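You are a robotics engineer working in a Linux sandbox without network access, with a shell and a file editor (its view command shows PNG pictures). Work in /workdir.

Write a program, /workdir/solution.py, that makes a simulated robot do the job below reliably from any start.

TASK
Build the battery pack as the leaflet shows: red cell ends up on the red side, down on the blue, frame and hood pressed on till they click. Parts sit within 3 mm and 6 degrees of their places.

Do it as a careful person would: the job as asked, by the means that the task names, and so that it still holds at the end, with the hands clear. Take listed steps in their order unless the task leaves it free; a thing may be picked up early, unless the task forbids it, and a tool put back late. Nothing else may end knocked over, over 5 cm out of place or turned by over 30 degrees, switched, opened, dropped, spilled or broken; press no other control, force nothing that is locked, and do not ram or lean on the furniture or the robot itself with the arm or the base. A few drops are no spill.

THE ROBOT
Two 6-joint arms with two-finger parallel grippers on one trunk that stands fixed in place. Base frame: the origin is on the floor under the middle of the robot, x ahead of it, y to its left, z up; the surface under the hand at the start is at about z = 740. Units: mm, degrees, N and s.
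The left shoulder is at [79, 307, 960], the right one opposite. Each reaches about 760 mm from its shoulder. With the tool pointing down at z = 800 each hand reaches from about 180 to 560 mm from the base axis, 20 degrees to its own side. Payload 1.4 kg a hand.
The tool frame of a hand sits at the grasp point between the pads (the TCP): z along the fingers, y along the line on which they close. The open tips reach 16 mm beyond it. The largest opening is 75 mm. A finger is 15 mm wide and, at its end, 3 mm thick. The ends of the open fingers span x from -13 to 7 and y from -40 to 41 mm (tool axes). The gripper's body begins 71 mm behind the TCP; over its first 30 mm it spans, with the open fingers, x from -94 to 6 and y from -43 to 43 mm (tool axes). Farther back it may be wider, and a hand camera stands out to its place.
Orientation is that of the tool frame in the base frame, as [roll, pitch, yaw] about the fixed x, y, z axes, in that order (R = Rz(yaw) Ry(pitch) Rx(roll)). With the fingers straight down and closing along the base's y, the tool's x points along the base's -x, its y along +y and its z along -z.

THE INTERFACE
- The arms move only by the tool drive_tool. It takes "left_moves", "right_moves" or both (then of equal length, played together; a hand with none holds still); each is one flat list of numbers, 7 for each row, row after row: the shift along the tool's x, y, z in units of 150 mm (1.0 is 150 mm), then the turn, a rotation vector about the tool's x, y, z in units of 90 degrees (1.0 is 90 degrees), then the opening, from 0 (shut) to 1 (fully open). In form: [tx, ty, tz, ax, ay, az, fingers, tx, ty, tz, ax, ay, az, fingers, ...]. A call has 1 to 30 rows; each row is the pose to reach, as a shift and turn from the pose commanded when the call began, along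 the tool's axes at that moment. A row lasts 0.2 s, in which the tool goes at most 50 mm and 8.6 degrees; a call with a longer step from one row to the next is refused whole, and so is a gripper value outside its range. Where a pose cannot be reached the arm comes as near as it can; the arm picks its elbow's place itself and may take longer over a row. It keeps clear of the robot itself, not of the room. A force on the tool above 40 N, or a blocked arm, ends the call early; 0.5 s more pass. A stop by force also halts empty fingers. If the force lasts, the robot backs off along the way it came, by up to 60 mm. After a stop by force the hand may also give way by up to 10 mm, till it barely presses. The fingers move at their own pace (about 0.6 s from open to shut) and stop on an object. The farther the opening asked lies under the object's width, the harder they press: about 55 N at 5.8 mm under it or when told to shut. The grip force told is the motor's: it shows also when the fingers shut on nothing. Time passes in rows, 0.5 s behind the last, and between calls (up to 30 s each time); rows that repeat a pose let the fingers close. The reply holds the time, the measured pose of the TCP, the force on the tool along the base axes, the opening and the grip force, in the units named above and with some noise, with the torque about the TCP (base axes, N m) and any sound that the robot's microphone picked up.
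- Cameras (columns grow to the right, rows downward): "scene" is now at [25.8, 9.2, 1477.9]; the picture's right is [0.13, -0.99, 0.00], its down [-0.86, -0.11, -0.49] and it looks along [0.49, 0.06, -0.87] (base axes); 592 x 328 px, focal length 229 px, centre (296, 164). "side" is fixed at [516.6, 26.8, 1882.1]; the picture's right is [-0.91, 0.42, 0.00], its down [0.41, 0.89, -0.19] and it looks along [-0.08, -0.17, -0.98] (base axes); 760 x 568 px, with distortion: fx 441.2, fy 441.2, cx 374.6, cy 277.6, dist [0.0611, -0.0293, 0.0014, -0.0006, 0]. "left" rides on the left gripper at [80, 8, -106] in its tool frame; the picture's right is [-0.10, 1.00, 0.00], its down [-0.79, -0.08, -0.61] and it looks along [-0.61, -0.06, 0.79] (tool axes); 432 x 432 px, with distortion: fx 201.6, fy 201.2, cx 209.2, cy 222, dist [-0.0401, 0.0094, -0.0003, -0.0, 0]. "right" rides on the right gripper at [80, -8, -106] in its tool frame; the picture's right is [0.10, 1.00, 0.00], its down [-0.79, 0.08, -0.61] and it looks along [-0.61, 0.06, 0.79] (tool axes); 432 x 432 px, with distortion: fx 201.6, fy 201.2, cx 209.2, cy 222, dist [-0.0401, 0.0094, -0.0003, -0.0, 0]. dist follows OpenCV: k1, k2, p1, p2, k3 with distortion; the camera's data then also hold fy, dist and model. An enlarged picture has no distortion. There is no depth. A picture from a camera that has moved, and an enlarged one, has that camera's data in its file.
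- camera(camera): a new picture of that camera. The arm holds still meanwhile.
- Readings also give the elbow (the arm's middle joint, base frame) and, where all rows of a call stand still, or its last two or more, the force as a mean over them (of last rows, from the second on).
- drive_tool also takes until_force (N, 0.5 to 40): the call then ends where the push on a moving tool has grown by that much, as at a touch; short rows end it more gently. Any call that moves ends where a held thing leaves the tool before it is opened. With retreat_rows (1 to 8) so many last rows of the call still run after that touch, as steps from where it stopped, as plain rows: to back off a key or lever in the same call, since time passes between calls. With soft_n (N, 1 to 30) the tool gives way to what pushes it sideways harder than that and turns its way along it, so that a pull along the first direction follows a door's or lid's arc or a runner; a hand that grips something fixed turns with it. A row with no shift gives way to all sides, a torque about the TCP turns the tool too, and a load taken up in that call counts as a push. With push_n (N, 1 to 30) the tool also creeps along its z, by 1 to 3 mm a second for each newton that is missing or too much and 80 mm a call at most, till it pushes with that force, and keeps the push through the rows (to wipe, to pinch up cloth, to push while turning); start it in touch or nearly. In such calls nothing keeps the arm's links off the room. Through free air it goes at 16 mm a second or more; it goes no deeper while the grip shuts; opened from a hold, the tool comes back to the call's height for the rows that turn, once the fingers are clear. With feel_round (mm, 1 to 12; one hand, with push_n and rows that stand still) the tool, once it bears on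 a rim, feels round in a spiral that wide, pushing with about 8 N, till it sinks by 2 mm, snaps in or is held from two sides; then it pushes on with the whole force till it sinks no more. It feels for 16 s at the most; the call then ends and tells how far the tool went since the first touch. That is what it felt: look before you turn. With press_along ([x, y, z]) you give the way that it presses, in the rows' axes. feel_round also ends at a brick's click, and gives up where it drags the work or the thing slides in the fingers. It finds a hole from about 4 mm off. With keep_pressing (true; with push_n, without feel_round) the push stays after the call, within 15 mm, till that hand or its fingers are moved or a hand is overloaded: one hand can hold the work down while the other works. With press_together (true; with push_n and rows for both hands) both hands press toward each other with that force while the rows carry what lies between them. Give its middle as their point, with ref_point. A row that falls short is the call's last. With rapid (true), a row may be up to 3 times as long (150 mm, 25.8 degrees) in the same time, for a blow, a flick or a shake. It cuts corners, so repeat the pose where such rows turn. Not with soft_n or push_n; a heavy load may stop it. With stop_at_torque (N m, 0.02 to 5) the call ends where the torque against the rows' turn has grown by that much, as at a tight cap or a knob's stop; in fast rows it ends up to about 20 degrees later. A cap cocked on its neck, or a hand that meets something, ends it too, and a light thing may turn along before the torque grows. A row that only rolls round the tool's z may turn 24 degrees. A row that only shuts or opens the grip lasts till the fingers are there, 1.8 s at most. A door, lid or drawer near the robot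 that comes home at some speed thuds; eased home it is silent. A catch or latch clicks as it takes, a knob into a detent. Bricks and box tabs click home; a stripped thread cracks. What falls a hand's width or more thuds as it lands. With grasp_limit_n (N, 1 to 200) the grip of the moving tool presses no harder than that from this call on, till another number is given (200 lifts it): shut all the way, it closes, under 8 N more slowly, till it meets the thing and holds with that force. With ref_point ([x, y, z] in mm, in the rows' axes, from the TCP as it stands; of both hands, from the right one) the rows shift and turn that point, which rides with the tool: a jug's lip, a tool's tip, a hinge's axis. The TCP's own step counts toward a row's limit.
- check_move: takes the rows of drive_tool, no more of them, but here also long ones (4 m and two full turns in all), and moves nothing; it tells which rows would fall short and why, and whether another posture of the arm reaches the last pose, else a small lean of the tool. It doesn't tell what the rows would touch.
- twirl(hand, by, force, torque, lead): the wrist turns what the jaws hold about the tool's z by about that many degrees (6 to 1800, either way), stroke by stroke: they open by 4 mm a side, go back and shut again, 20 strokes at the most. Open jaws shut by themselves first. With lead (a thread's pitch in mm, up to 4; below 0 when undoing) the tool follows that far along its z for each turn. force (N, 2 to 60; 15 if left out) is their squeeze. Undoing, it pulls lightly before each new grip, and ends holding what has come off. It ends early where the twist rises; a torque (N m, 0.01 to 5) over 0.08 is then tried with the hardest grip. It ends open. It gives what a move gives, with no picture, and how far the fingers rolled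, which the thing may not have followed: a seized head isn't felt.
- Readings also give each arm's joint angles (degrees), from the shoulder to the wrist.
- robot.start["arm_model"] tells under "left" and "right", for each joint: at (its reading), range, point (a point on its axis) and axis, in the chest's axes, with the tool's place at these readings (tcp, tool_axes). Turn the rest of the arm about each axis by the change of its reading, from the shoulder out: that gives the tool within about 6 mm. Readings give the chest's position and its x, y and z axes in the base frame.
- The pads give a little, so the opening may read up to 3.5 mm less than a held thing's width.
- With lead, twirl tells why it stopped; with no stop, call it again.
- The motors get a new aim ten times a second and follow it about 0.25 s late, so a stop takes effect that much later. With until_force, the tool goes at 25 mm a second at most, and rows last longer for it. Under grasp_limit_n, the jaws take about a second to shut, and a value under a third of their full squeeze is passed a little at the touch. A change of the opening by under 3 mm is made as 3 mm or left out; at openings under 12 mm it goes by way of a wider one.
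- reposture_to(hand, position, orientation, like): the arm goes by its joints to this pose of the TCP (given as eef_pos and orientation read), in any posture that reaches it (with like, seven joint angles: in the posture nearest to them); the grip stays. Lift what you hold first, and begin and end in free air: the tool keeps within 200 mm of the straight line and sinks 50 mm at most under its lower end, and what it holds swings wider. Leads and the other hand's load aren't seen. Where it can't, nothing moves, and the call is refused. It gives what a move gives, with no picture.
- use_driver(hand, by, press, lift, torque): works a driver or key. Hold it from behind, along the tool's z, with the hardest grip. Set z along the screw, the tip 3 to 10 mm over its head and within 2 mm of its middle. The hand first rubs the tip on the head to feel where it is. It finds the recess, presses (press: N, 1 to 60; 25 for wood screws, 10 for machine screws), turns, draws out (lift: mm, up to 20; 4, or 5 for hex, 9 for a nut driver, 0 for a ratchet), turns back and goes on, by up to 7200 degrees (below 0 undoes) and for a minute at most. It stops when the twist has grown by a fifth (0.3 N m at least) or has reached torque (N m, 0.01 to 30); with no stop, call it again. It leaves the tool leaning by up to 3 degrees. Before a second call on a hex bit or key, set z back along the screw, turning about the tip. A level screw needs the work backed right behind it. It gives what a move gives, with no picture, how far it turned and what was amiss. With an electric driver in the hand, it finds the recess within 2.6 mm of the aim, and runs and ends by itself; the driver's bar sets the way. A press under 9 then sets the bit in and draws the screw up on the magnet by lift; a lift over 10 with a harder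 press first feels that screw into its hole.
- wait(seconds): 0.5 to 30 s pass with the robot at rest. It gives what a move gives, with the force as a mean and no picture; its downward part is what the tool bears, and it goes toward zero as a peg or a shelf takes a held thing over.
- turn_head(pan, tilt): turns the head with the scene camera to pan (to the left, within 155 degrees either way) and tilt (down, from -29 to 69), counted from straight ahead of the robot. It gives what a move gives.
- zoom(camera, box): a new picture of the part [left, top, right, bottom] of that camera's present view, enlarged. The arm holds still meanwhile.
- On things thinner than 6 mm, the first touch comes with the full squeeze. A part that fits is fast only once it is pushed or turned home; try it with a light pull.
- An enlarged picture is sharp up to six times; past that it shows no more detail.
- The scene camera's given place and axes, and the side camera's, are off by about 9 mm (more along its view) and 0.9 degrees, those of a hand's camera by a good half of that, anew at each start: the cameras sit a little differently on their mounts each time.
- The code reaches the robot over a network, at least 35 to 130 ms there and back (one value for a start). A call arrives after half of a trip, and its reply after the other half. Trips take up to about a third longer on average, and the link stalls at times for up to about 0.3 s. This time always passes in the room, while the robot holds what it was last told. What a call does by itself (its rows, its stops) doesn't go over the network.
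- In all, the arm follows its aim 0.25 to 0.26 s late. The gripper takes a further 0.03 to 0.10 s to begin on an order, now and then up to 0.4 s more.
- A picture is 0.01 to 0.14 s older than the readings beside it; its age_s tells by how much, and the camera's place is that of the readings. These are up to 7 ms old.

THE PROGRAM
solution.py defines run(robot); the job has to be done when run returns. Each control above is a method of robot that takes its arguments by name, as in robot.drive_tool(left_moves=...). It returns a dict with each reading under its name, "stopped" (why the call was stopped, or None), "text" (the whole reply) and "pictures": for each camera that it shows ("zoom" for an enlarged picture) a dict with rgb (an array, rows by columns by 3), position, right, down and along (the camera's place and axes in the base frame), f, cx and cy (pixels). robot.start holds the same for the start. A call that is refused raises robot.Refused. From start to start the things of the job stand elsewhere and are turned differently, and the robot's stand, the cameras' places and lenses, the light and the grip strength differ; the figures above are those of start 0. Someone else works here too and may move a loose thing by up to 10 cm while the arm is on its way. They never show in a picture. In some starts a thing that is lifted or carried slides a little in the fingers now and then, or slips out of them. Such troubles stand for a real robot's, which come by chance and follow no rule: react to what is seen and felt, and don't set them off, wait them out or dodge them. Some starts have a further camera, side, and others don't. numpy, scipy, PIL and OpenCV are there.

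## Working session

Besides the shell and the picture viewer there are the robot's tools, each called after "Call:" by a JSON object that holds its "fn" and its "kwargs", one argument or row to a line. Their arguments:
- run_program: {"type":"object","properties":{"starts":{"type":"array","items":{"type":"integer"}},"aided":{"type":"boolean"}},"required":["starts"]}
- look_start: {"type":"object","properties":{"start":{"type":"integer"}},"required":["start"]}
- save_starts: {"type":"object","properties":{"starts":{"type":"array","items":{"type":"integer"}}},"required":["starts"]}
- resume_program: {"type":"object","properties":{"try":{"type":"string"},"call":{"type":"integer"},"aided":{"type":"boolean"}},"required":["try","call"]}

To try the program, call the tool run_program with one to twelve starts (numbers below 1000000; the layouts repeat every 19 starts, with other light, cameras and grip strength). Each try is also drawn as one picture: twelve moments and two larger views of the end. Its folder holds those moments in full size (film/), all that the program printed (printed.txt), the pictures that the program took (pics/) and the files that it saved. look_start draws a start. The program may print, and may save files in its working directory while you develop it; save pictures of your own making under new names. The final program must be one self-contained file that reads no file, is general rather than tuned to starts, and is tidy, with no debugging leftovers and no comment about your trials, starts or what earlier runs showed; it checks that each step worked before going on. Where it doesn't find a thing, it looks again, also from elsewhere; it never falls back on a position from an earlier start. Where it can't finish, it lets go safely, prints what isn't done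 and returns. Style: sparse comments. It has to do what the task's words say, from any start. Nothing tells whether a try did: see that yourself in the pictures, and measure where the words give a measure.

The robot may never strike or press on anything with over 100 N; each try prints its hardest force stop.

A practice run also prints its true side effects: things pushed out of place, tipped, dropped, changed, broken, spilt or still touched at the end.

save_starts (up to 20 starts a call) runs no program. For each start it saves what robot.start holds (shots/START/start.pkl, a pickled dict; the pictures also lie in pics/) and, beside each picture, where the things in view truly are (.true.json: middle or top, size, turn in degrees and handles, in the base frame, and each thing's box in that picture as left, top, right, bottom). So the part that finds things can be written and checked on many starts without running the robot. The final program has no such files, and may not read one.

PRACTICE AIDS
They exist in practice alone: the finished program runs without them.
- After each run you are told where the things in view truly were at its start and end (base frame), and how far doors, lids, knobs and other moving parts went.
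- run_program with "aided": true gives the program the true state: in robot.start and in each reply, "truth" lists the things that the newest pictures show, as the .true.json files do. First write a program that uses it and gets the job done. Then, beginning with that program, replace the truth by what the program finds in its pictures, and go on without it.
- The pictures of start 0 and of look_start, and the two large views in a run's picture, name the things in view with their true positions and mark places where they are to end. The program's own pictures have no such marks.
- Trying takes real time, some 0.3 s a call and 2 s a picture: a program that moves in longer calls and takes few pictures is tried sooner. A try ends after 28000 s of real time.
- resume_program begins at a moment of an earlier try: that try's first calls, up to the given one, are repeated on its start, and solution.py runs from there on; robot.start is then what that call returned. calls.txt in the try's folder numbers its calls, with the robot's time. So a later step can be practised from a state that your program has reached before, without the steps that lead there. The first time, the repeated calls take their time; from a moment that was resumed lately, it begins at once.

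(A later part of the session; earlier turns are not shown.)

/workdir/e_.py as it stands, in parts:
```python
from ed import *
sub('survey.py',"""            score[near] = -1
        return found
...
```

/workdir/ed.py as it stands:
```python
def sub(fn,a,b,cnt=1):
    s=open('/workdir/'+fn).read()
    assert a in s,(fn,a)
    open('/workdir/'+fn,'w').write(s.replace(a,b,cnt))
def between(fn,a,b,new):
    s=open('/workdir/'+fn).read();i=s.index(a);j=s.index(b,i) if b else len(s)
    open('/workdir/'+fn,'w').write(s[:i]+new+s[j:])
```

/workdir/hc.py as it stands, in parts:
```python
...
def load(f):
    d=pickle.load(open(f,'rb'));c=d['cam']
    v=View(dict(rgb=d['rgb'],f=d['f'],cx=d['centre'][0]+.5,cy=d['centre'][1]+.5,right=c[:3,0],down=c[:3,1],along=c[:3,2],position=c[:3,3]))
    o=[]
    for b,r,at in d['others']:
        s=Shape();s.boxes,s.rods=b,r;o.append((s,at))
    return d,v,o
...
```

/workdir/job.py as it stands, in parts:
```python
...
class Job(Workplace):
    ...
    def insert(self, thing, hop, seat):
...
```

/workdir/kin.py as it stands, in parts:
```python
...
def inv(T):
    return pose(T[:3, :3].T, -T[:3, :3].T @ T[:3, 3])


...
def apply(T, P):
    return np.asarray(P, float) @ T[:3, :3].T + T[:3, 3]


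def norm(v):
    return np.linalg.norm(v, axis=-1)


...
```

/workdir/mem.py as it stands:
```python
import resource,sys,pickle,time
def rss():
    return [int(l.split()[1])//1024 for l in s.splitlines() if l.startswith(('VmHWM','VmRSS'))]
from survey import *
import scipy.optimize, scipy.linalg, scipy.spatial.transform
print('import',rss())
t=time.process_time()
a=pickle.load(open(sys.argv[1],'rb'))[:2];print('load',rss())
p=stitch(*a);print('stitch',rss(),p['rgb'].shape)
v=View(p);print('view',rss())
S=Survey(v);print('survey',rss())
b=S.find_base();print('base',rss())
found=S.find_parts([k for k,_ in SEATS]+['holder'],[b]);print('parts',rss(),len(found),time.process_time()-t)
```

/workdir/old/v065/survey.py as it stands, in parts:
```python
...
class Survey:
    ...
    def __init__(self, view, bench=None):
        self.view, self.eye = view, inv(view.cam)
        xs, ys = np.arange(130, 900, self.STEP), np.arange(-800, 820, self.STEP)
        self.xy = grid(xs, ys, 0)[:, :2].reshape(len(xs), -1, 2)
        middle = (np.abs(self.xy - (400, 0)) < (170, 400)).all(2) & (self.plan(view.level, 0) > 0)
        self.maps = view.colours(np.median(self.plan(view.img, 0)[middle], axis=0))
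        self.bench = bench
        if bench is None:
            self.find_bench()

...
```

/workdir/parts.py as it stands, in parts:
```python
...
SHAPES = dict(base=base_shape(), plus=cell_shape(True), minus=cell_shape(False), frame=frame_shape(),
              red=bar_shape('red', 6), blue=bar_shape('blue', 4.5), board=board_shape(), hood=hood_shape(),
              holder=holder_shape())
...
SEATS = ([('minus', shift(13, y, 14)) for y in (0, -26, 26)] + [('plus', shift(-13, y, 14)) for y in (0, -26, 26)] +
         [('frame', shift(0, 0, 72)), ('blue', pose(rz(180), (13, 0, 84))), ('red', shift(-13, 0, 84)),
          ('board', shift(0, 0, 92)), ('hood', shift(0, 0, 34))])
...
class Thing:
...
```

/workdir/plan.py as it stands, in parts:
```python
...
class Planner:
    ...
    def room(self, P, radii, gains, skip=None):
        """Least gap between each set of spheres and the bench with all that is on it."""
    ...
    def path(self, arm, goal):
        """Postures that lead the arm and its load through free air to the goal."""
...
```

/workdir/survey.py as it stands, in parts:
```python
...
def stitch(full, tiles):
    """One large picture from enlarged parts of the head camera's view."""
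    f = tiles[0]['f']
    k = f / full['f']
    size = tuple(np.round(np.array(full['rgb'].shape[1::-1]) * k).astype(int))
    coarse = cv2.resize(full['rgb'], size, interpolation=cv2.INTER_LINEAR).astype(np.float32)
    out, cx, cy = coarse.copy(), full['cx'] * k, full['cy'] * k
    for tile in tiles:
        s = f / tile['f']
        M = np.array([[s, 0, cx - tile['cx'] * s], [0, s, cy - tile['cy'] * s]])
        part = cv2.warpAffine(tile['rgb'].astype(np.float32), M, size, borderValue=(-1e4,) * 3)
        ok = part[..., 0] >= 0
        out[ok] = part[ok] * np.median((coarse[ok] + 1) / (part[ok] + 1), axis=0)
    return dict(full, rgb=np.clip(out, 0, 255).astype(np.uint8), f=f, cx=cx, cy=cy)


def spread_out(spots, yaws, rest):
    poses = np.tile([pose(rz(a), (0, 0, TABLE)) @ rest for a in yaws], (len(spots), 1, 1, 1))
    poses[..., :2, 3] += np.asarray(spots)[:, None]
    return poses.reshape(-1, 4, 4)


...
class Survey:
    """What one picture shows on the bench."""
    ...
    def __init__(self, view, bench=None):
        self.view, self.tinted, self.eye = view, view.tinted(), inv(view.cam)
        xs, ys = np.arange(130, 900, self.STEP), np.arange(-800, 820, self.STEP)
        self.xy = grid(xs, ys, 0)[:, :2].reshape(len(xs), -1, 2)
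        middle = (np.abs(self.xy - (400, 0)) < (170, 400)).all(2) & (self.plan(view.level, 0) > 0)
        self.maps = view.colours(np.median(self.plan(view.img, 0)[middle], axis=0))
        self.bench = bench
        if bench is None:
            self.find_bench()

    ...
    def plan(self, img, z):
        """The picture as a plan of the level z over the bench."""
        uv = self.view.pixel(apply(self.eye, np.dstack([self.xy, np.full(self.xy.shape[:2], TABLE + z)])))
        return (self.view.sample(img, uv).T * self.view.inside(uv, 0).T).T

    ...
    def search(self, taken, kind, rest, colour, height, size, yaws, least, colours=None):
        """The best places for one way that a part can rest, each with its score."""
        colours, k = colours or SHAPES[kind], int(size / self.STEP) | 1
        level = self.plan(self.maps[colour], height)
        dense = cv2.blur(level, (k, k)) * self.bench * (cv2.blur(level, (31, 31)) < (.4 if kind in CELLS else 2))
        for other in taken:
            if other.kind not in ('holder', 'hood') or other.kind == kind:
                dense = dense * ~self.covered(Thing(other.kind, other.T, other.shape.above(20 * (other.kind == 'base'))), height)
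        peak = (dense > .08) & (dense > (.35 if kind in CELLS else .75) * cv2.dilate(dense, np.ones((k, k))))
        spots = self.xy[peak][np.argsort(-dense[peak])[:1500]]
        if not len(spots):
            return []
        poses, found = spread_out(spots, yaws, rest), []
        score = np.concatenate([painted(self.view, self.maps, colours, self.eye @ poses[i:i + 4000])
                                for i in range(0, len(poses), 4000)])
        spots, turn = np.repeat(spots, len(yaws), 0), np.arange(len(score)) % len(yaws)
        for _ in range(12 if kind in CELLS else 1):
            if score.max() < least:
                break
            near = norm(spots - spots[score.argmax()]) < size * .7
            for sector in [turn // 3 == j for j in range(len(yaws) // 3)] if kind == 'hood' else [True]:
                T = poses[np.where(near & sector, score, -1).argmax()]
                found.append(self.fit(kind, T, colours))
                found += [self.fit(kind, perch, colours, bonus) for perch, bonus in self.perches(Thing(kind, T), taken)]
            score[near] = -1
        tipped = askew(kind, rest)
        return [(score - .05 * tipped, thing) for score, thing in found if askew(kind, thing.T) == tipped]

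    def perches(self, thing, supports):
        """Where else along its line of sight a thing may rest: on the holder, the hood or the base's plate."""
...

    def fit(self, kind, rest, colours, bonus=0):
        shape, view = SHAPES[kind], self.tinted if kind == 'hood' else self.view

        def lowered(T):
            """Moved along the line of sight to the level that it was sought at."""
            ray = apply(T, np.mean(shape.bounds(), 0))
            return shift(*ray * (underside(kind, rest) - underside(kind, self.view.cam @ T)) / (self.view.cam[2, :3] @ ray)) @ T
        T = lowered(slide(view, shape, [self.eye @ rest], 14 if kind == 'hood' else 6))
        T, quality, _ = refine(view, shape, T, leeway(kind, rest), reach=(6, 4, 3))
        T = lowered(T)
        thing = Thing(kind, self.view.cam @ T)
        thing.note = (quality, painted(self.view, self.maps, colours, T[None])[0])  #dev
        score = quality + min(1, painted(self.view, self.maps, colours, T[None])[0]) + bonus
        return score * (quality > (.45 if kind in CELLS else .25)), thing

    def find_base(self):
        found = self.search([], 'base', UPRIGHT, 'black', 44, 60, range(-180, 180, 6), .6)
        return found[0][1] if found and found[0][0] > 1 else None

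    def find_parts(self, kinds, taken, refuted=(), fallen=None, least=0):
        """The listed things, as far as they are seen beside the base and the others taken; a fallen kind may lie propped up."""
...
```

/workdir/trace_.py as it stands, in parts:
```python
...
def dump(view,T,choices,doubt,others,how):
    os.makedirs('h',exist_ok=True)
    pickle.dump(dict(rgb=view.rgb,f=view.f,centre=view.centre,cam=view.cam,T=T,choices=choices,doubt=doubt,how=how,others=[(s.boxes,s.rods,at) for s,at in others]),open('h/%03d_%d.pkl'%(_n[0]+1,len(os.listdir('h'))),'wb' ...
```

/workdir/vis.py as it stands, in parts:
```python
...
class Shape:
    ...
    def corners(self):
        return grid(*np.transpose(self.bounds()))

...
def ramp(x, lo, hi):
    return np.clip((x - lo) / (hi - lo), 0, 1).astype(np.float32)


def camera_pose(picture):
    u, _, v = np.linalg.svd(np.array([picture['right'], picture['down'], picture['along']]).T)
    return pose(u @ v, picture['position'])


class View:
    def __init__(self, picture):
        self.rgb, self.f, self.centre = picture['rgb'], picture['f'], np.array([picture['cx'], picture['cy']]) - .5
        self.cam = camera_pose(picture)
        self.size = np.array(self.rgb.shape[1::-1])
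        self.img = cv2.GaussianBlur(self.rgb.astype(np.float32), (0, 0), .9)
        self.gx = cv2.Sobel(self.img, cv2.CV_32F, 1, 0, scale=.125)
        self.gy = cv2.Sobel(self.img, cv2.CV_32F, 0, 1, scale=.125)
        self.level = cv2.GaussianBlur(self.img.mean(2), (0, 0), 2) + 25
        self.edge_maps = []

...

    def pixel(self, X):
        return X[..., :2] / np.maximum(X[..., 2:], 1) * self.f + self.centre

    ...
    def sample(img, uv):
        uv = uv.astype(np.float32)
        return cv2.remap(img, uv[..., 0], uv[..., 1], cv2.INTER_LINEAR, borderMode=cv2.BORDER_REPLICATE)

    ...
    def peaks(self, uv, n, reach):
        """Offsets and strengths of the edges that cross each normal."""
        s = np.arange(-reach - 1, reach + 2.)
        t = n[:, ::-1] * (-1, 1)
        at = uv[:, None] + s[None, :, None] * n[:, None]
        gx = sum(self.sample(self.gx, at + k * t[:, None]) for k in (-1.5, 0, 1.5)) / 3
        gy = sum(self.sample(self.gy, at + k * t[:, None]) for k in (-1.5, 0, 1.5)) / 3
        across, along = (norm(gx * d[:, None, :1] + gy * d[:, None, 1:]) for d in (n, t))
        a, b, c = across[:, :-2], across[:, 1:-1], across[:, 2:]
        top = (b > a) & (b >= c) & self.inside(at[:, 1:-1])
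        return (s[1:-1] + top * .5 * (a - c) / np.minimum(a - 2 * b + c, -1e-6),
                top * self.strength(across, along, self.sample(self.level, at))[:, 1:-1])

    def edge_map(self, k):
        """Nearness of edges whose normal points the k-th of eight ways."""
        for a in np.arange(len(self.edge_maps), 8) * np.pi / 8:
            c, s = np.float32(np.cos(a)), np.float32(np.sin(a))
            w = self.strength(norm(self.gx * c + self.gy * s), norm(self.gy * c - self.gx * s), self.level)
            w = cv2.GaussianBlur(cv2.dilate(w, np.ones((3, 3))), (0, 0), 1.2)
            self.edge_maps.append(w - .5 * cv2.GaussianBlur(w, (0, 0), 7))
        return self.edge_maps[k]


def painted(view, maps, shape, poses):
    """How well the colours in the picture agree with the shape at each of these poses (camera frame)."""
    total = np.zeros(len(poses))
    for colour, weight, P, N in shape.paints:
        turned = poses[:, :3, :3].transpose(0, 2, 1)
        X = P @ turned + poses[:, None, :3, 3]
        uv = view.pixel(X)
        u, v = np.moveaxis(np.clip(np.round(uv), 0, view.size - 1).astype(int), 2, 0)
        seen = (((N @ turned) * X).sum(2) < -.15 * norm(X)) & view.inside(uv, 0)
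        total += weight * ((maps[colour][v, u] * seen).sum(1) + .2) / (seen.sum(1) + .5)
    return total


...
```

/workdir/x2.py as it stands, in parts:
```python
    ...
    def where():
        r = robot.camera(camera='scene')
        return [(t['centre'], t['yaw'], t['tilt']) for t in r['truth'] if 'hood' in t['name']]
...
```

```bash
cd /workdir; cat > sreg.py <<'E'
import sys,pickle
sys.path.insert(0,sys.argv[1])
from survey import *
out={}
for fn in sys.argv[3:]:
    S=Survey(View(stitch(*pickle.load(open(fn,'rb'))[:2])));b=S.find_base()
    found=S.find_parts([k for k,_ in SEATS]+['holder'],[b]) if b else []
    out[fn]=[(t.kind,t.T,t.centre,[s for s,u in S.all if u is t][0]) for t in found]+([('base',b.T,b.centre,0)] if b else [])
    del S
pickle.dump(out,open(sys.argv[2],'wb'))
E
ls runs/066_*/survey0.pkl runs/065_*/survey0.pkl runs/064_*/survey0.pkl > sreg.list; wc -l sreg.list
(cd /tmp; cp /workdir/sreg.py /tmp/sreg.py; cd /workdir; python3 /tmp/sreg.py old/v066 /tmp/sreg_old.pkl $(cat sreg.list) > /tmp/sreg_old.txt 2>&1 &) 
python3 - <<'E'
from ed import *
sub('kin.py',"import re\n","import re\nfrom functools import cached_property\n")
between('vis.py',"        self.gx = cv2.Sobel","    def pixel(self, X):",'''        self.picture, self.edge_maps = picture, []

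    @cached_property
    def gradients(self):
        return [cv2.Sobel(self.img, cv2.CV_32F, *way, scale=.125) for way in ((1, 0), (0, 1))]

    @cached_property
    def level(self):
        return cv2.GaussianBlur(self.img.mean(2), (0, 0), 2) + 25

    def tinted(self):
        """The same view with stronger edges where the tint changes, as round clear plastic."""
        view = copy.copy(self)
        view.gradients = [np.dstack([g, 4 * cv2.GaussianBlur(g[..., 2] - g[..., 0], (0, 0), 1.2)]) for g in self.gradients]
        view.edge_maps = []
        return view

    def around(self, points, margin=40):
        """The part of the view that shows these points of the room."""
        uv = np.clip(self.pixel(apply(inv(self.cam), points)), 0, self.size).astype(int)
        (left, top), (right, bottom) = np.maximum(uv.min(0) - margin, 0), uv.max(0) + margin
        view = View(dict(self.picture, rgb=self.rgb[top:bottom, left:right]))
        view.cam, view.centre = self.cam, self.centre - (left, top)
        return view

    def colours(self, bench):
        """How much each pixel looks like each colour, given the colour of the bench top."""
        bands = [likeness(band / bench.astype(np.float32)) for band in np.array_split(self.img, 24)]
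        return {colour: np.vstack([band.pop(colour) for band in bands]) for colour in list(bands[0])}

''')
sub('vis.py',"def camera_pose(picture):",'''def likeness(img):
    r, g, b = np.moveaxis(img + .08, 2, 0)
    s = (r + g + b) / 3
    grey = ramp((np.maximum(np.maximum(r, g), b) - np.minimum(np.minimum(r, g), b)) / s, .42, .28)
    tint = (b - r) / s
    maps = dict(red=ramp((r - 1.25 * np.maximum(g, b)) / s, .15, .5),
                blue=ramp((b - np.maximum(r, g)) / s, .22, .5),
                green=ramp((g - r) / s, .12, .3) * ramp((g - b) / s, -.1, 0),
                yellow=ramp((g - b) / s, .3, .55) * ramp((r - g) / s, 0, .15),
                white=ramp(s, 1.35, 1.7) * grey, black=ramp(s, .75, .6) * grey,
                clear=ramp(tint, .05, .13) * ramp(tint, .55, .4) * ramp((b - g) / s, -.01, .04),
                bench=ramp(np.hypot(r - g, b - g) / s, .13, .08) * ramp(s, .55, .65) * ramp(s, 1.6, 1.45))
    return {colour: share.astype(np.float16) for colour, share in maps.items()}


def camera_pose(picture):''')
sub('vis.py','''        uv = uv.astype(np.float32)
        return cv2.remap(img, uv''','''        img, uv = img.astype(np.float32, copy=False), uv.astype(np.float32)
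        return cv2.remap(img, uv''')
sub('vis.py','''        gx = sum(self.sample(self.gx, at + k * t[:, None]) for k in (-1.5, 0, 1.5)) / 3
        gy = sum(self.sample(self.gy, at + k * t[:, None]) for k in (-1.5, 0, 1.5)) / 3
''','''        gx, gy = (sum(self.sample(g, at + k * t[:, None]) for k in (-1.5, 0, 1.5)) / 3 for g in self.gradients)
''')
sub('vis.py','''        for a in np.arange(len(self.edge_maps), 8) * np.pi / 8:
''','''        gx, gy = self.gradients
        for a in np.arange(len(self.edge_maps), 8) * np.pi / 8:
''')
sub('vis.py',"norm(self.gx * c + self.gy * s), norm(self.gy * c - self.gx * s)","norm(gx * c + gy * s), norm(gy * c - gx * s)")
sub('vis.py',"((maps[colour][v, u] * seen).sum(1) + .2)","((maps[colour][v, u] * seen).sum(1, dtype=float) + .2)")
between('survey.py',"    coarse = cv2.resize","def spread_out",'''    coarse = cv2.resize(full['rgb'], size, interpolation=cv2.INTER_LINEAR)
    out, cx, cy = coarse.copy(), full['cx'] * k, full['cy'] * k
    for tile in tiles:
        s = f / tile['f']
        M = np.array([[s, 0, cx - tile['cx'] * s], [0, s, cy - tile['cy'] * s]])
        ok = cv2.warpAffine(np.full(tile['rgb'].shape[:2], 255, np.uint8), M, size) == 255
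        part = cv2.warpAffine(tile['rgb'], M, size)[ok].astype(np.float32)
        out[ok] = np.minimum(part * np.median((coarse[ok] + np.float32(1)) / (part + 1), axis=0), 255)
    return dict(full, rgb=out, f=f, cx=cx, cy=cy)


''')
sub('survey.py',"self.view, self.tinted, self.eye = view, view.tinted(), inv(view.cam)","self.view, self.eye = view, inv(view.cam)")
sub('survey.py','''        middle = (np.abs(self.xy - (400, 0)) < (170, 400)).all(2) & (self.plan(view.level, 0) > 0)
        self.maps = view.colours(np.median(self.plan(view.img, 0)[middle], axis=0))
''','''        shown = self.plan(view.img, 0)
        middle = (np.abs(self.xy - (400, 0)) < (170, 400)).all(2) & shown.any(2)
        self.maps = view.colours(np.median(shown[middle], axis=0))
''')
sub('survey.py','''self.eye @ poses[i:i + 4000])
                                for i in range(0, len(poses), 4000)])''','''self.eye @ poses[i:i + 1000])
                                for i in range(0, len(poses), 1000)])''')
between('survey.py',"            for sector in [turn","            score[near] = -1",'''            starts = [poses[np.where(near & sector, score, -1).argmax()]
                      for sector in ([turn // 3 == j for j in range(len(yaws) // 3)] if kind == 'hood' else [True])]
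            part = self.view.around(np.vstack([apply(T, SHAPES[kind].corners()) for T in starts]))
            part = part.tinted() if kind == 'hood' else part
            for T in starts:
                found.append(self.fit(part, kind, T, colours))
                found += [self.fit(part, kind, perch, colours, bonus) for perch, bonus in self.perches(Thing(kind, T), taken)]
''')
sub('survey.py','''    def fit(self, kind, rest, colours, bonus=0):
        shape, view = SHAPES[kind], self.tinted if kind == 'hood' else self.view
''','''    def fit(self, view, kind, rest, colours, bonus=0):
        shape = SHAPES[kind]
''')
E
python3 mem.py runs/066_start195/survey0.pkl; python3 -c "import sys,numpy,cv2;print(sys.version,numpy.__version__,cv2.__version__)"
```

```text
36 sreg.list
import [90, 90]
load [95, 95]
stitch [136, 106] (1272, 2296, 3)
view [174, 141]
survey [243, 243]
base [244, 244]
parts [245, 245] 12 9.288742174
3.13.15 (main, Aug  5 2026, 12:25:43) [GCC 15.3.0] 2.3.5 4.12.0
```

```bash
cd /workdir; time python3 /tmp/sreg.py /workdir /tmp/sreg_new.pkl $(cat sreg.list); cat /tmp/sreg_old.txt; ls -la /tmp/sreg_*.pkl
```

```text
-rw-r--r-- 1 agent agent 112256 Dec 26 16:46 /tmp/sreg_new.pkl
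real	5m12.124s
user	5m8.043s
sys	0m0.341s
```

```bash
cd /workdir; while pgrep -f sreg_old >/dev/null && [ ! -f /tmp/sreg_old.pkl ]; do sleep 3; done; cat > sregc.py <<'E'
import pickle,numpy as np
a,b=[pickle.load(open('/tmp/sreg_%s.pkl'%n,'rb')) for n in ('old','new')]
ds=[]
for fn in a:
    if len(a[fn])!=len(b[fn]) or len(b[fn])!=13: print(fn,len(a[fn]),len(b[fn]))
    for k,T,c,s in a[fn]:
        m=min([x for x in b[fn] if x[0]==k],key=lambda x:np.linalg.norm(x[2]-c))
        d=np.linalg.norm(m[2]-c);ang=np.degrees(np.arccos(np.clip((np.trace(T[:3,:3].T@m[1][:3,:3])-1)/2,-1,1)))
        ds.append((d,m[3]-s))
        if d>1.5 or (ang>3 and k not in('plus','minus')) or abs(s-m[3])>.05: print(fn,k,'%.1f %.1f %.2f %.2f'%(d,ang,s,m[3]))
print(np.percentile(ds,[1,50,99],axis=0))
E
python3 sregc.py
```

```text
[[ 0.00050744 -0.0151391 ]
 [ 0.00648679  0.        ]
 [ 0.12878234  0.01197626]]
```

Call:
{"fn": "run_program", "kwargs": {
  "starts": [240,241,242,243,244,245,246,247,248,249,250,251]
}}

```text
start 240: the program ran to its end; ended at 1102 s after 587 calls; force stops 0; side effects: none; picture: runs/067_start240/film.png
truly, at the start (base frame, mm): green pack cell middle [563.0, 60.0, 775.0], turned 19.0 degrees; green pack cell middle [483.0, -40.0, 775.0], turned 91.0 degrees; green pack cell middle [500.0, 65.0, 775.0], turned 178.0 degrees; green pack cell middle [484.0, 221.0, 779.0], turned -105.0 degrees; green pack cell middle [449.0, 282.0, 779.0], turned -105.0 degrees; green pack cell middle [510.0, 317.0, 779.0], turned -105.0 degrees; red bus bar middle [419.0, -493.0, 754.0], turned 51.0 degrees; blue bus bar middle [369.0, -95.0, 754.0], turned -14.0 degrees; green circuit board middle [398.0, -294.0, 749.0], turned 60.0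 degrees; white spacer frame middle [552.0, -215.0, 749.0], turned 150.0 degrees; clear pack hood middle [642.0, -390.0, 773.0], turned 73.0 degrees; yellow cell holder middle [473.0, 275.0, 751.0], turned -105.0 degrees; thing middle [521.0, 565.0, 778.0], turned -90.0 degrees; pack base middle [580.0, -40.0, 781.0], turned -90.0 degrees; thing middle [627.0, 565.0, 778.0], turned -90.0 degrees
truly, at the end (base frame, mm): green pack cell middle [567.0, -40.0, 789.0], turned 11.0 degrees; green pack cell middle [567.0, -66.0, 789.0], turned 80.0 degrees; green pack cell middle [567.0, -14.0, 789.0], turned 178.0 degrees; green pack cell middle [593.0, -40.0, 789.0], turned -146.0 degrees; green pack cell middle [593.0, -66.0, 789.0], turned -134.0 degrees; green pack cell middle [593.0, -14.0, 789.0], turned -137.0 degrees; red bus bar middle [566.0, -40.0, 838.0], turned -90.0 degrees; blue bus bar middle [593.0, -39.0, 838.0], turned -90.0 degrees; green circuit board middle [579.0, -39.0, 842.0], turned -90.0 degrees; white spacer frame middle [580.0, -40.0, 822.0], turned 90.0 degrees; clear pack hood middle [580.0, -40.0, 824.0], turned 89.0 degrees
Setback: the fingers missed the cell with its red end down
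The pack is built.

start 241: the program ran to its end; ended at 882 s after 505 calls; force stops 0; side effects: none; picture: runs/067_start241/film.png
truly, at the start (base frame, mm): green pack cell middle [629.0, 63.0, 775.0], turned -51.0 degrees; green pack cell middle [489.0, 49.0, 775.0], turned -92.0 degrees; green pack cell middle [595.0, 12.0, 775.0], turned 7.0 degrees; green pack cell middle [521.0, 113.0, 779.0], turned -83.0 degrees; green pack cell middle [466.0, 156.0, 779.0], turned -83.0 degrees; green pack cell middle [510.0, 212.0, 779.0], turned -83.0 degrees; red bus bar middle [507.0, -421.0, 754.0], turned 54.0 degrees; blue bus bar middle [647.0, -311.0, 754.0], turned -69.0 degrees; green circuit board middle [482.0, -96.0, 749.0], turned -117.0 degrees; white spacer frame middle [333.0, -116.0, 749.0], turned 115.0 degrees; clear pack hood middle [331.0, -307.0, 773.0], turned 85.0 degrees; thing middle [571.0, 465.0, 778.0], turned -90.0 degrees; pack base middle [630.0, -140.0, 781.0], turned -90.0 degrees; yellow cell holder middle [490.0, 159.0, 751.0], turned -83.0 degrees; thing middle [571.0, 675.0, 778.0], turned -90.0 degrees; thing middle [677.0, 465.0, 778.0], turned -90.0 degrees
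truly, at the end (base frame, mm): green pack cell middle [618.0, -114.0, 789.0], turned -59.0 degrees; green pack cell middle [618.0, -140.0, 789.0], turned -121.0 degrees; green pack cell middle [618.0, -166.0, 789.0], turned -11.0 degrees; green pack cell middle [644.0, -166.0, 789.0], turned -114.0 degrees; green pack cell middle [644.0, -140.0, 789.0], turned -123.0 degrees; green pack cell middle [644.0, -114.0, 789.0], turned -103.0 degrees; red bus bar middle [618.0, -140.0, 838.0], turned -90.0 degrees; blue bus bar middle [644.0, -140.0, 838.0], turned -90.0 degrees; green circuit board middle [631.0, -140.0, 842.0], turned -90.0 degrees; white spacer frame middle [631.0, -140.0, 822.0], turned 90.0 degrees; clear pack hood middle [631.0, -140.0, 824.0], turned 89.0 degrees
The pack is built.

start 242: the program ran to its end; ended at 962 s after 531 calls; force stops 0; side effects: none; picture: runs/067_start242/film.png
truly, at the start (base frame, mm): green pack cell middle [528.0, 654.0, 775.0], turned -154.0 degrees; green pack cell middle [516.0, 372.0, 775.0], turned 18.0 degrees; green pack cell middle [406.0, 261.0, 775.0], turned -151.0 degrees; green pack cell middle [428.0, 398.0, 779.0], turned -87.0 degrees; green pack cell middle [376.0, 446.0, 779.0], turned -87.0 degrees; green pack cell middle [423.0, 498.0, 779.0], turned -87.0 degrees; red bus bar middle [458.0, -92.0, 754.0], turned 68.0 degrees; blue bus bar middle [402.0, 161.0, 754.0], turned 95.0 degrees; green circuit board middle [499.0, 69.0, 749.0], turned -23.0 degrees; white spacer frame middle [538.0, -87.0, 749.0], turned -97.0 degrees; clear pack hood middle [739.0, -105.0, 773.0], turned -34.0 degrees; yellow cell holder middle [401.0, 447.0, 751.0], turned -87.0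 degrees; pack base middle [630.0, 260.0, 781.0], turned -90.0 degrees
truly, at the end (base frame, mm): green pack cell middle [617.0, 286.0, 789.0], turned 168.0 degrees; green pack cell middle [617.0, 260.0, 789.0], turned 8.0 degrees; green pack cell middle [617.0, 234.0, 789.0], turned -152.0 degrees; green pack cell middle [643.0, 234.0, 789.0], turned -127.0 degrees; green pack cell middle [644.0, 286.0, 789.0], turned -105.0 degrees; green pack cell middle [643.0, 260.0, 789.0], turned -115.0 degrees; red bus bar middle [617.0, 260.0, 838.0], turned -90.0 degrees; blue bus bar middle [644.0, 260.0, 838.0], turned -90.0 degrees; green circuit board middle [630.0, 260.0, 842.0], turned -90.0 degrees; white spacer frame middle [630.0, 260.0, 822.0], turned -90.0 degrees; clear pack hood middle [630.0, 260.0, 824.0], turned 89.0 degrees
The pack is built.

start 243: the program ran to its end; ended at 960 s after 527 calls; force stops 0; side effects: none; picture: runs/067_start243/film.png
truly, at the start (base frame, mm): green pack cell middle [671.0, 223.0, 775.0], turned -95.0 degrees; green pack cell middle [615.0, 352.0, 775.0], turned -135.0 degrees; green pack cell middle [359.0, 362.0, 775.0], turned 93.0 degrees; green pack cell middle [526.0, 289.0, 779.0], turned -98.0 degrees; green pack cell middle [483.0, 345.0, 779.0], turned -98.0 degrees; green pack cell middle [540.0, 388.0, 779.0], turned -98.0 degrees; red bus bar middle [414.0, -347.0, 754.0], turned -61.0 degrees; blue bus bar middle [394.0, -82.0, 754.0], turned -5.0 degrees; green circuit board middle [489.0, 135.0, 749.0], turned -141.0 degrees; white spacer frame middle [535.0, -107.0, 749.0], turned -142.0 degrees; clear pack hood middle [553.0, -250.0, 773.0], turned -48.0 degrees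; yellow cell holder middle [508.0, 342.0, 751.0], turned -98.0 degrees; thing middle [569.0, -545.0, 779.0], turned -90.0 degrees; thing middle [571.0, 665.0, 778.0], turned -90.0 degrees
truly, at the end (base frame, mm): green pack cell middle [616.0, 34.0, 789.0], turned -118.0 degrees; green pack cell middle [616.0, 60.0, 789.0], turned -166.0 degrees; green pack cell middle [617.0, 86.0, 789.0], turned 34.0 degrees; green pack cell middle [642.0, 60.0, 789.0], turned -125.0 degrees; green pack cell middle [643.0, 86.0, 789.0], turned -112.0 degrees; green pack cell middle [643.0, 35.0, 789.0], turned -152.0 degrees; red bus bar middle [616.0, 61.0, 838.0], turned -90.0 degrees; blue bus bar middle [642.0, 61.0, 838.0], turned -90.0 degrees; green circuit board middle [629.0, 60.0, 842.0], turned -90.0 degrees; white spacer frame middle [630.0, 60.0, 822.0], turned -90.0 degrees; clear pack hood middle [630.0, 60.0, 824.0], turned 90.0 degrees
Setback: the left arm was stopped
The pack is built.

start 244: the program ran to its end; ended at 1005 s after 555 calls; force stops 0; side effects: none; picture: runs/067_start244/film.png
truly, at the start (base frame, mm): green pack cell middle [399.0, 304.0, 775.0], turned -75.0 degrees; green pack cell middle [427.0, 19.0, 775.0], turned 3.0 degrees; green pack cell middle [450.0, -63.0, 775.0], turned -168.0 degrees; green pack cell middle [618.0, 187.0, 779.0], turned -67.0 degrees; green pack cell middle [552.0, 213.0, 779.0], turned -67.0 degrees; green pack cell middle [578.0, 279.0, 779.0], turned -67.0 degrees; red bus bar middle [437.0, -468.0, 754.0], turned 68.0 degrees; blue bus bar middle [398.0, -294.0, 754.0], turned 86.0 degrees; green circuit board middle [314.0, -45.0, 749.0], turned 83.0 degrees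; white spacer frame middle [534.0, -278.0, 749.0], turned -86.0 degrees; clear pack hood middle [663.0, -275.0, 773.0], turned 9.0 degrees; thing middle [521.0, 565.0, 778.0], turned -90.0 degrees; thing middle [519.0, -645.0, 779.0], turned -90.0 degrees; thing middle [627.0, 565.0, 778.0], turned -90.0 degrees; yellow cell holder middle [575.0, 223.0, 751.0], turned -67.0 degrees
truly, at the end (base frame, mm): green pack cell middle [567.0, -40.0, 789.0], turned -103.0 degrees; green pack cell middle [567.0, -66.0, 789.0], turned -7.0 degrees; green pack cell middle [567.0, -14.0, 789.0], turned -167.0 degrees; green pack cell middle [593.0, -66.0, 789.0], turned -99.0 degrees; green pack cell middle [593.0, -40.0, 789.0], turned -85.0 degrees; green pack cell middle [593.0, -14.0, 789.0], turned -106.0 degrees; red bus bar middle [567.0, -40.0, 838.0], turned -90.0 degrees; blue bus bar middle [593.0, -40.0, 838.0], turned -90.0 degrees; green circuit board middle [579.0, -40.0, 842.0], turned -90.0 degrees; white spacer frame middle [580.0, -40.0, 822.0], turned -90.0 degrees; clear pack hood middle [580.0, -40.0, 824.0], turned 90.0 degrees
The pack is built.

start 245: the program ran to its end; ended at 897 s after 516 calls; force stops 0; side effects: none; picture: runs/067_start245/film.png
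truly, at the start (base frame, mm): green pack cell middle [520.0, 97.0, 775.0], turned -70.0 degrees; green pack cell middle [518.0, 197.0, 775.0], turned -157.0 degrees; green pack cell middle [540.0, -17.0, 775.0], turned -53.0 degrees; green pack cell middle [582.0, 299.0, 779.0], turned -75.0 degrees; green pack cell middle [521.0, 334.0, 779.0], turned -75.0 degrees; green pack cell middle [556.0, 395.0, 779.0], turned -75.0 degrees; red bus bar middle [404.0, -360.0, 754.0], turned -142.0 degrees; blue bus bar middle [495.0, -65.0, 754.0], turned 9.0 degrees; green circuit board middle [437.0, 41.0, 749.0], turned -104.0 degrees; white spacer frame middle [416.0, -208.0, 749.0], turned -7.0 degrees; clear pack hood middle [652.0, -211.0, 773.0], turned -111.0 degrees; yellow cell holder middle [545.0, 341.0, 751.0], turned -75.0 degrees; thing middle [571.0, 665.0, 778.0], turned -90.0 degrees
truly, at the end (base frame, mm): green pack cell middle [616.0, 60.0, 789.0], turned -70.0 degrees; green pack cell middle [617.0, 34.0, 789.0], turned -175.0 degrees; green pack cell middle [616.0, 87.0, 789.0], turned -40.0 degrees; green pack cell middle [643.0, 34.0, 789.0], turned -98.0 degrees; green pack cell middle [643.0, 60.0, 789.0], turned -102.0 degrees; green pack cell middle [642.0, 87.0, 789.0], turned -101.0 degrees; red bus bar middle [616.0, 61.0, 838.0], turned -90.0 degrees; blue bus bar middle [642.0, 61.0, 838.0], turned -91.0 degrees; green circuit board middle [628.0, 61.0, 842.0], turned -91.0 degrees; white spacer frame middle [629.0, 60.0, 822.0], turned 90.0 degrees; clear pack hood middle [629.0, 60.0, 824.0], turned 90.0 degrees
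The pack is built.

start 246: the program ran to its end; ended at 1331 s after 738 calls; force stops 0; side effects: none; picture: runs/067_start246/film.png
truly, at the start (base frame, mm): green pack cell middle [517.0, 149.0, 775.0], turned 120.0 degrees; green pack cell middle [606.0, 273.0, 775.0], turned -102.0 degrees; green pack cell middle [410.0, 202.0, 775.0], turned -2.0 degrees; green pack cell middle [484.0, 305.0, 779.0], turned -69.0 degrees; green pack cell middle [419.0, 334.0, 779.0], turned -69.0 degrees; green pack cell middle [449.0, 399.0, 779.0], turned -69.0 degrees; red bus bar middle [560.0, -198.0, 754.0], turned -32.0 degrees; blue bus bar middle [467.0, 69.0, 754.0], turned 79.0 degrees; green circuit board middle [375.0, 55.0, 749.0], turned 120.0 degrees; white spacer frame middle [368.0, -119.0, 749.0], turned -165.0 degrees; clear pack hood middle [668.0, -365.0, 773.0], turned -34.0 degrees; yellow cell holder middle [443.0, 343.0, 751.0], turned -69.0 degrees; pack base middle [630.0, 60.0, 781.0], turned -90.0 degrees; thing middle [571.0, 665.0, 778.0], turned -90.0 degrees
truly, at the end (base frame, mm): green pack cell middle [617.0, 34.0, 789.0], turned 101.0 degrees; green pack cell middle [617.0, 60.0, 789.0], turned -122.0 degrees; green pack cell middle [617.0, 86.0, 789.0], turned -2.0 degrees; green pack cell middle [643.0, 60.0, 789.0], turned -78.0 degrees; green pack cell middle [643.0, 86.0, 789.0], turned -89.0 degrees; green pack cell middle [643.0, 34.0, 789.0], turned -85.0 degrees; red bus bar middle [617.0, 59.0, 838.0], turned -90.0 degrees; blue bus bar middle [643.0, 60.0, 838.0], turned -90.0 degrees; green circuit board middle [630.0, 59.0, 842.0], turned -89.0 degrees; white spacer frame middle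 [630.0, 60.0, 822.0], turned -90.0 degrees; clear pack hood middle [630.0, 60.0, 824.0], turned 90.0 degrees
Setback: something is in the way of the right hand
Setback: a pose is out of the reach of the left arm
Setback: the red bus bar is not where it was
Setback: the red bus bar is not where it was
Setback: the red bus bar is not where it was
Setback: the red bus bar is not where it was
The pack is built.

start 247: the program ran to its end; ended at 927 s after 510 calls; force stops 0; side effects: none; picture: runs/067_start247/film.png
truly, at the start (base frame, mm): green pack cell middle [613.0, 86.0, 775.0], turned -39.0 degrees; green pack cell middle [519.0, 355.0, 775.0], turned -179.0 degrees; green pack cell middle [417.0, -35.0, 775.0], turned 68.0 degrees; green pack cell middle [500.0, 143.0, 779.0], turned -95.0 degrees; green pack cell middle [454.0, 197.0, 779.0], turned -95.0 degrees; green pack cell middle [508.0, 242.0, 779.0], turned -95.0 degrees; red bus bar middle [463.0, -233.0, 754.0], turned -24.0 degrees; blue bus bar middle [423.0, -150.0, 754.0], turned -162.0 degrees; green circuit board middle [425.0, -397.0, 749.0], turned 97.0 degrees; white spacer frame middle [318.0, 59.0, 749.0], turned -158.0 degrees; clear pack hood middle [553.0, -473.0, 773.0], turned 1.0 degrees; thing middle [521.0, 565.0, 778.0], turned -90.0 degrees; yellow cell holder middle [479.0, 195.0, 751.0], turned -95.0 degrees; pack base middle [580.0, -40.0, 781.0], turned -90.0 degrees; thing middle [627.0, 565.0, 778.0], turned -90.0 degrees
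truly, at the end (base frame, mm): green pack cell middle [568.0, -66.0, 789.0], turned -58.0 degrees; green pack cell middle [568.0, -40.0, 789.0], turned 143.0 degrees; green pack cell middle [568.0, -14.0, 789.0], turned 58.0 degrees; green pack cell middle [593.0, -40.0, 789.0], turned -124.0 degrees; green pack cell middle [594.0, -66.0, 789.0], turned -125.0 degrees; green pack cell middle [593.0, -14.0, 789.0], turned -115.0 degrees; red bus bar middle [568.0, -39.0, 838.0], turned -90.0 degrees; blue bus bar middle [594.0, -39.0, 838.0], turned -90.0 degrees; green circuit board middle [581.0, -40.0, 842.0], turned -90.0 degrees; white spacer frame middle [580.0, -40.0, 822.0], turned -90.0 degrees; clear pack hood middle [580.0, -40.0, 824.0], turned 89.0 degrees
The pack is built.

start 248: the program ran to its end; ended at 808 s after 454 calls; force stops 0; side effects: none; picture: runs/067_start248/film.png
truly, at the start (base frame, mm): green pack cell middle [473.0, 95.0, 775.0], turned -139.0 degrees; green pack cell middle [627.0, 187.0, 775.0], turned -171.0 degrees; green pack cell middle [333.0, -35.0, 775.0], turned 83.0 degrees; green pack cell middle [441.0, 266.0, 779.0], turned -70.0 degrees; green pack cell middle [377.0, 296.0, 779.0], turned -70.0 degrees; green pack cell middle [407.0, 360.0, 779.0], turned -70.0 degrees; red bus bar middle [471.0, -81.0, 754.0], turned -29.0 degrees; blue bus bar middle [641.0, -379.0, 754.0], turned 163.0 degrees; green circuit board middle [579.0, -251.0, 749.0], turned -173.0 degrees; white spacer frame middle [264.0, -144.0, 749.0], turned 89.0 degrees; clear pack hood middle [449.0, -201.0, 773.0], turned 154.0 degrees; yellow cell holder middle [401.0, 304.0, 751.0], turned -70.0 degrees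; pack base middle [580.0, 10.0, 781.0], turned -90.0 degrees; thing middle [519.0, -595.0, 779.0], turned -90.0 degrees; thing middle [627.0, -595.0, 779.0], turned -90.0 degrees
truly, at the end (base frame, mm): green pack cell middle [567.0, 10.0, 789.0], turned -140.0 degrees; green pack cell middle [567.0, -16.0, 789.0], turned 168.0 degrees; green pack cell middle [567.0, 37.0, 789.0], turned 103.0 degrees; green pack cell middle [593.0, 10.0, 789.0], turned -92.0 degrees; green pack cell middle [593.0, 36.0, 789.0], turned -101.0 degrees; green pack cell middle [593.0, -16.0, 789.0], turned -91.0 degrees; red bus bar middle [567.0, 10.0, 838.0], turned -90.0 degrees; blue bus bar middle [593.0, 10.0, 838.0], turned -89.0 degrees; green circuit board middle [581.0, 11.0, 842.0], turned -90.0 degrees; white spacer frame middle [580.0, 10.0, 822.0], turned 90.0 degrees; clear pack hood middle [580.0, 10.0, 824.0], turned 90.0 degrees
The pack is built.

start 249: the program ran to its end; ended at 902 s after 488 calls; force stops 0; side effects: none; picture: runs/067_start249/film.png
truly, at the start (base frame, mm): green pack cell middle [457.0, 298.0, 775.0], turned -2.0 degrees; green pack cell middle [441.0, 24.0, 775.0], turned 162.0 degrees; green pack cell middle [647.0, 108.0, 775.0], turned -110.0 degrees; green pack cell middle [485.0, 140.0, 779.0], turned -90.0 degrees; green pack cell middle [435.0, 190.0, 779.0], turned -90.0 degrees; green pack cell middle [485.0, 240.0, 779.0], turned -90.0 degrees; red bus bar middle [444.0, -323.0, 754.0], turned -161.0 degrees; blue bus bar middle [453.0, -153.0, 754.0], turned 105.0 degrees; green circuit board middle [355.0, -200.0, 749.0], turned 82.0 degrees; white spacer frame middle [495.0, -516.0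, 749.0], turned 145.0 degrees; clear pack hood middle [224.0, -263.0, 773.0], turned 104.0 degrees; thing middle [521.0, 515.0, 778.0], turned -90.0 degrees; yellow cell holder middle [460.0, 190.0, 751.0], turned -90.0 degrees; pack base middle [580.0, -90.0, 781.0], turned -90.0 degrees; thing middle [627.0, 515.0, 778.0], turned -90.0 degrees; thing middle [521.0, 725.0, 778.0], turned -90.0 degrees
truly, at the end (base frame, mm): green pack cell middle [567.0, -64.0, 789.0], turned -42.0 degrees; green pack cell middle [567.0, -90.0, 789.0], turned 143.0 degrees; green pack cell middle [567.0, -115.0, 789.0], turned -131.0 degrees; green pack cell middle [593.0, -90.0, 789.0], turned -121.0 degrees; green pack cell middle [593.0, -116.0, 789.0], turned -124.0 degrees; green pack cell middle [593.0, -64.0, 789.0], turned -141.0 degrees; red bus bar middle [567.0, -90.0, 838.0], turned -90.0 degrees; blue bus bar middle [593.0, -89.0, 838.0], turned -90.0 degrees; green circuit board middle [581.0, -89.0, 842.0], turned -90.0 degrees; white spacer frame middle [580.0, -90.0, 822.0], turned -90.0 degrees; clear pack hood middle [580.0, -90.0, 824.0], turned 91.0 degrees
The pack is built.

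start 250: the program ran to its end; ended at 1071 s after 578 calls; force stops 0; side effects: none; picture: runs/067_start250/film.png
truly, at the start (base frame, mm): green pack cell middle [499.0, 214.0, 775.0], turned 6.0 degrees; green pack cell middle [372.0, -6.0, 775.0], turned -160.0 degrees; green pack cell middle [476.0, -236.0, 775.0], turned -111.0 degrees; green pack cell middle [592.0, 28.0, 779.0], turned -115.0 degrees; green pack cell middle [568.0, 95.0, 779.0], turned -115.0 degrees; green pack cell middle [634.0, 119.0, 779.0], turned -115.0 degrees; red bus bar middle [412.0, -177.0, 754.0], turned -172.0 degrees; blue bus bar middle [553.0, -192.0, 754.0], turned -72.0 degrees; green circuit board middle [499.0, -58.0, 749.0], turned -93.0 degrees; white spacer frame middle [509.0, -333.0, 749.0], turned -179.0 degrees; clear pack hood middle [475.0, -476.0, 773.0], turned 87.0 degrees; thing middle [571.0, 465.0, 778.0], turned -90.0 degrees; pack base middle [630.0, -140.0, 781.0], turned -90.0 degrees; thing middle [571.0, 675.0, 778.0], turned -90.0 degrees
truly, at the end (base frame, mm): green pack cell middle [618.0, -114.0, 789.0], turned -24.0 degrees; green pack cell middle [617.0, -140.0, 789.0], turned 169.0 degrees; green pack cell middle [618.0, -166.0, 789.0], turned -102.0 degrees; green pack cell middle [644.0, -139.0, 789.0], turned -125.0 degrees; green pack cell middle [644.0, -165.0, 789.0], turned -144.0 degrees; green pack cell middle [644.0, -113.0, 789.0], turned -136.0 degrees; red bus bar middle [618.0, -140.0, 838.0], turned -90.0 degrees; blue bus bar middle [643.0, -140.0, 838.0], turned -90.0 degrees; green circuit board middle [631.0, -140.0, 842.0], turned -90.0 degrees; white spacer frame middle [631.0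, -140.0, 822.0], turned -90.0 degrees; clear pack hood middle [631.0, -140.0, 824.0], turned 89.0 degrees
Setback: the right arm was stopped
Setback: the hood does not sit in its place
The pack is built.

start 251: the program ran to its end; ended at 2147 s after 1583 calls; force stops 0; side effects: none; picture: runs/067_start251/film.png
truly, at the start (base frame, mm): green pack cell middle [529.0, 118.0, 775.0], turned -177.0 degrees; green pack cell middle [581.0, 427.0, 775.0], turned 128.0 degrees; green pack cell middle [412.0, 242.0, 775.0], turned 25.0 degrees; green pack cell middle [558.0, 258.0, 779.0], turned -98.0 degrees; green pack cell middle [515.0, 315.0, 779.0], turned -98.0 degrees; green pack cell middle [572.0, 357.0, 779.0], turned -98.0 degrees; red bus bar middle [674.0, -107.0, 754.0], turned 80.0 degrees; blue bus bar middle [335.0, -342.0, 754.0], turned 143.0 degrees; green circuit board middle [502.0, 27.0, 749.0], turned 95.0 degrees; white spacer frame middle [399.0, 108.0, 749.0], turned 55.0 degrees; clear pack hood middle [784.0, -212.0, 773.0], turned -161.0 degrees; yellow cell holder middle [540.0, 311.0, 751.0], turned -98.0 degrees; thing middle [571.0, 665.0, 778.0], turned -90.0 degrees
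truly, at the end (base frame, mm): green pack cell middle [529.0, 118.0, 775.0], turned -177.0 degrees; green pack cell middle [581.0, 427.0, 775.0], turned 128.0 degrees; green pack cell middle [412.0, 242.0, 775.0], turned 25.0 degrees; green pack cell middle [642.0, 34.0, 789.0], turned -69.0 degrees; green pack cell middle [515.0, 315.0, 779.0], turned -98.0 degrees; green pack cell middle [643.0, 60.0, 789.0], turned -147.0 degrees; red bus bar middle [674.0, -107.0, 754.0], turned 80.0 degrees; blue bus bar middle [335.0, -342.0, 754.0], turned 143.0 degrees; green circuit board middle [502.0, 27.0, 749.0], turned 95.0 degrees; white spacer frame middle [399.0, 108.0, 749.0], turned 55.0 degrees; clear pack hood middle [784.0, -212.0, 773.0], turned -161.0 degrees
Setback: the cell with its red end down is not where it was
Setback: the cell with its red end down is not where it was
Setback: the cell with its red end down is not where it was
Setback: the cell with its red end down is not where it was
Setback: the cell with its red end down is not where it was
Setback: the cell with its red end down is not where it was
Setback: the cell with its red end down is not where it was
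Setback: the cell with its red end down is not where it was
Setback: the cell with its red end down is not where it was
Setback: the cell with its red end down is not where it was
Setback: the cell with its red end down is not where it was
Setback: the cell with its red end down is not where it was
Setback: the cell with its red end down is not where it was
Setback: the cell with its red end down is not where it was
Setback: the cell with its red end down is not where it was
Setback: the cell with its red end down is not where it was
Setback: the cell with its red end down is not where it was
Setback: the cell with its red end down is not where it was
Setback: the cell with its red end down is not where it was
Setback: the cell with its red end down is not where it was
Setback: the cell with its red end down is not where it was
Setback: the cell with its red end down is not where it was
Setback: the cell with its red end down is not where it was
Setback: the cell with its red end down is not where it was
Setback: the cell with its red end down is not where it was
Setback: the cell with its red end down is not where it was
Setback: the cell with its red end down is not where it was
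Setback: the cell with its red end down is not where it was
Setback: the cell with its red end down is not where it was
Not done: cell with its red end down, cell with its red end up, cell with its red end up, cell with its red end up, frame, blue bus bar, red bus bar, circuit board, hood
```

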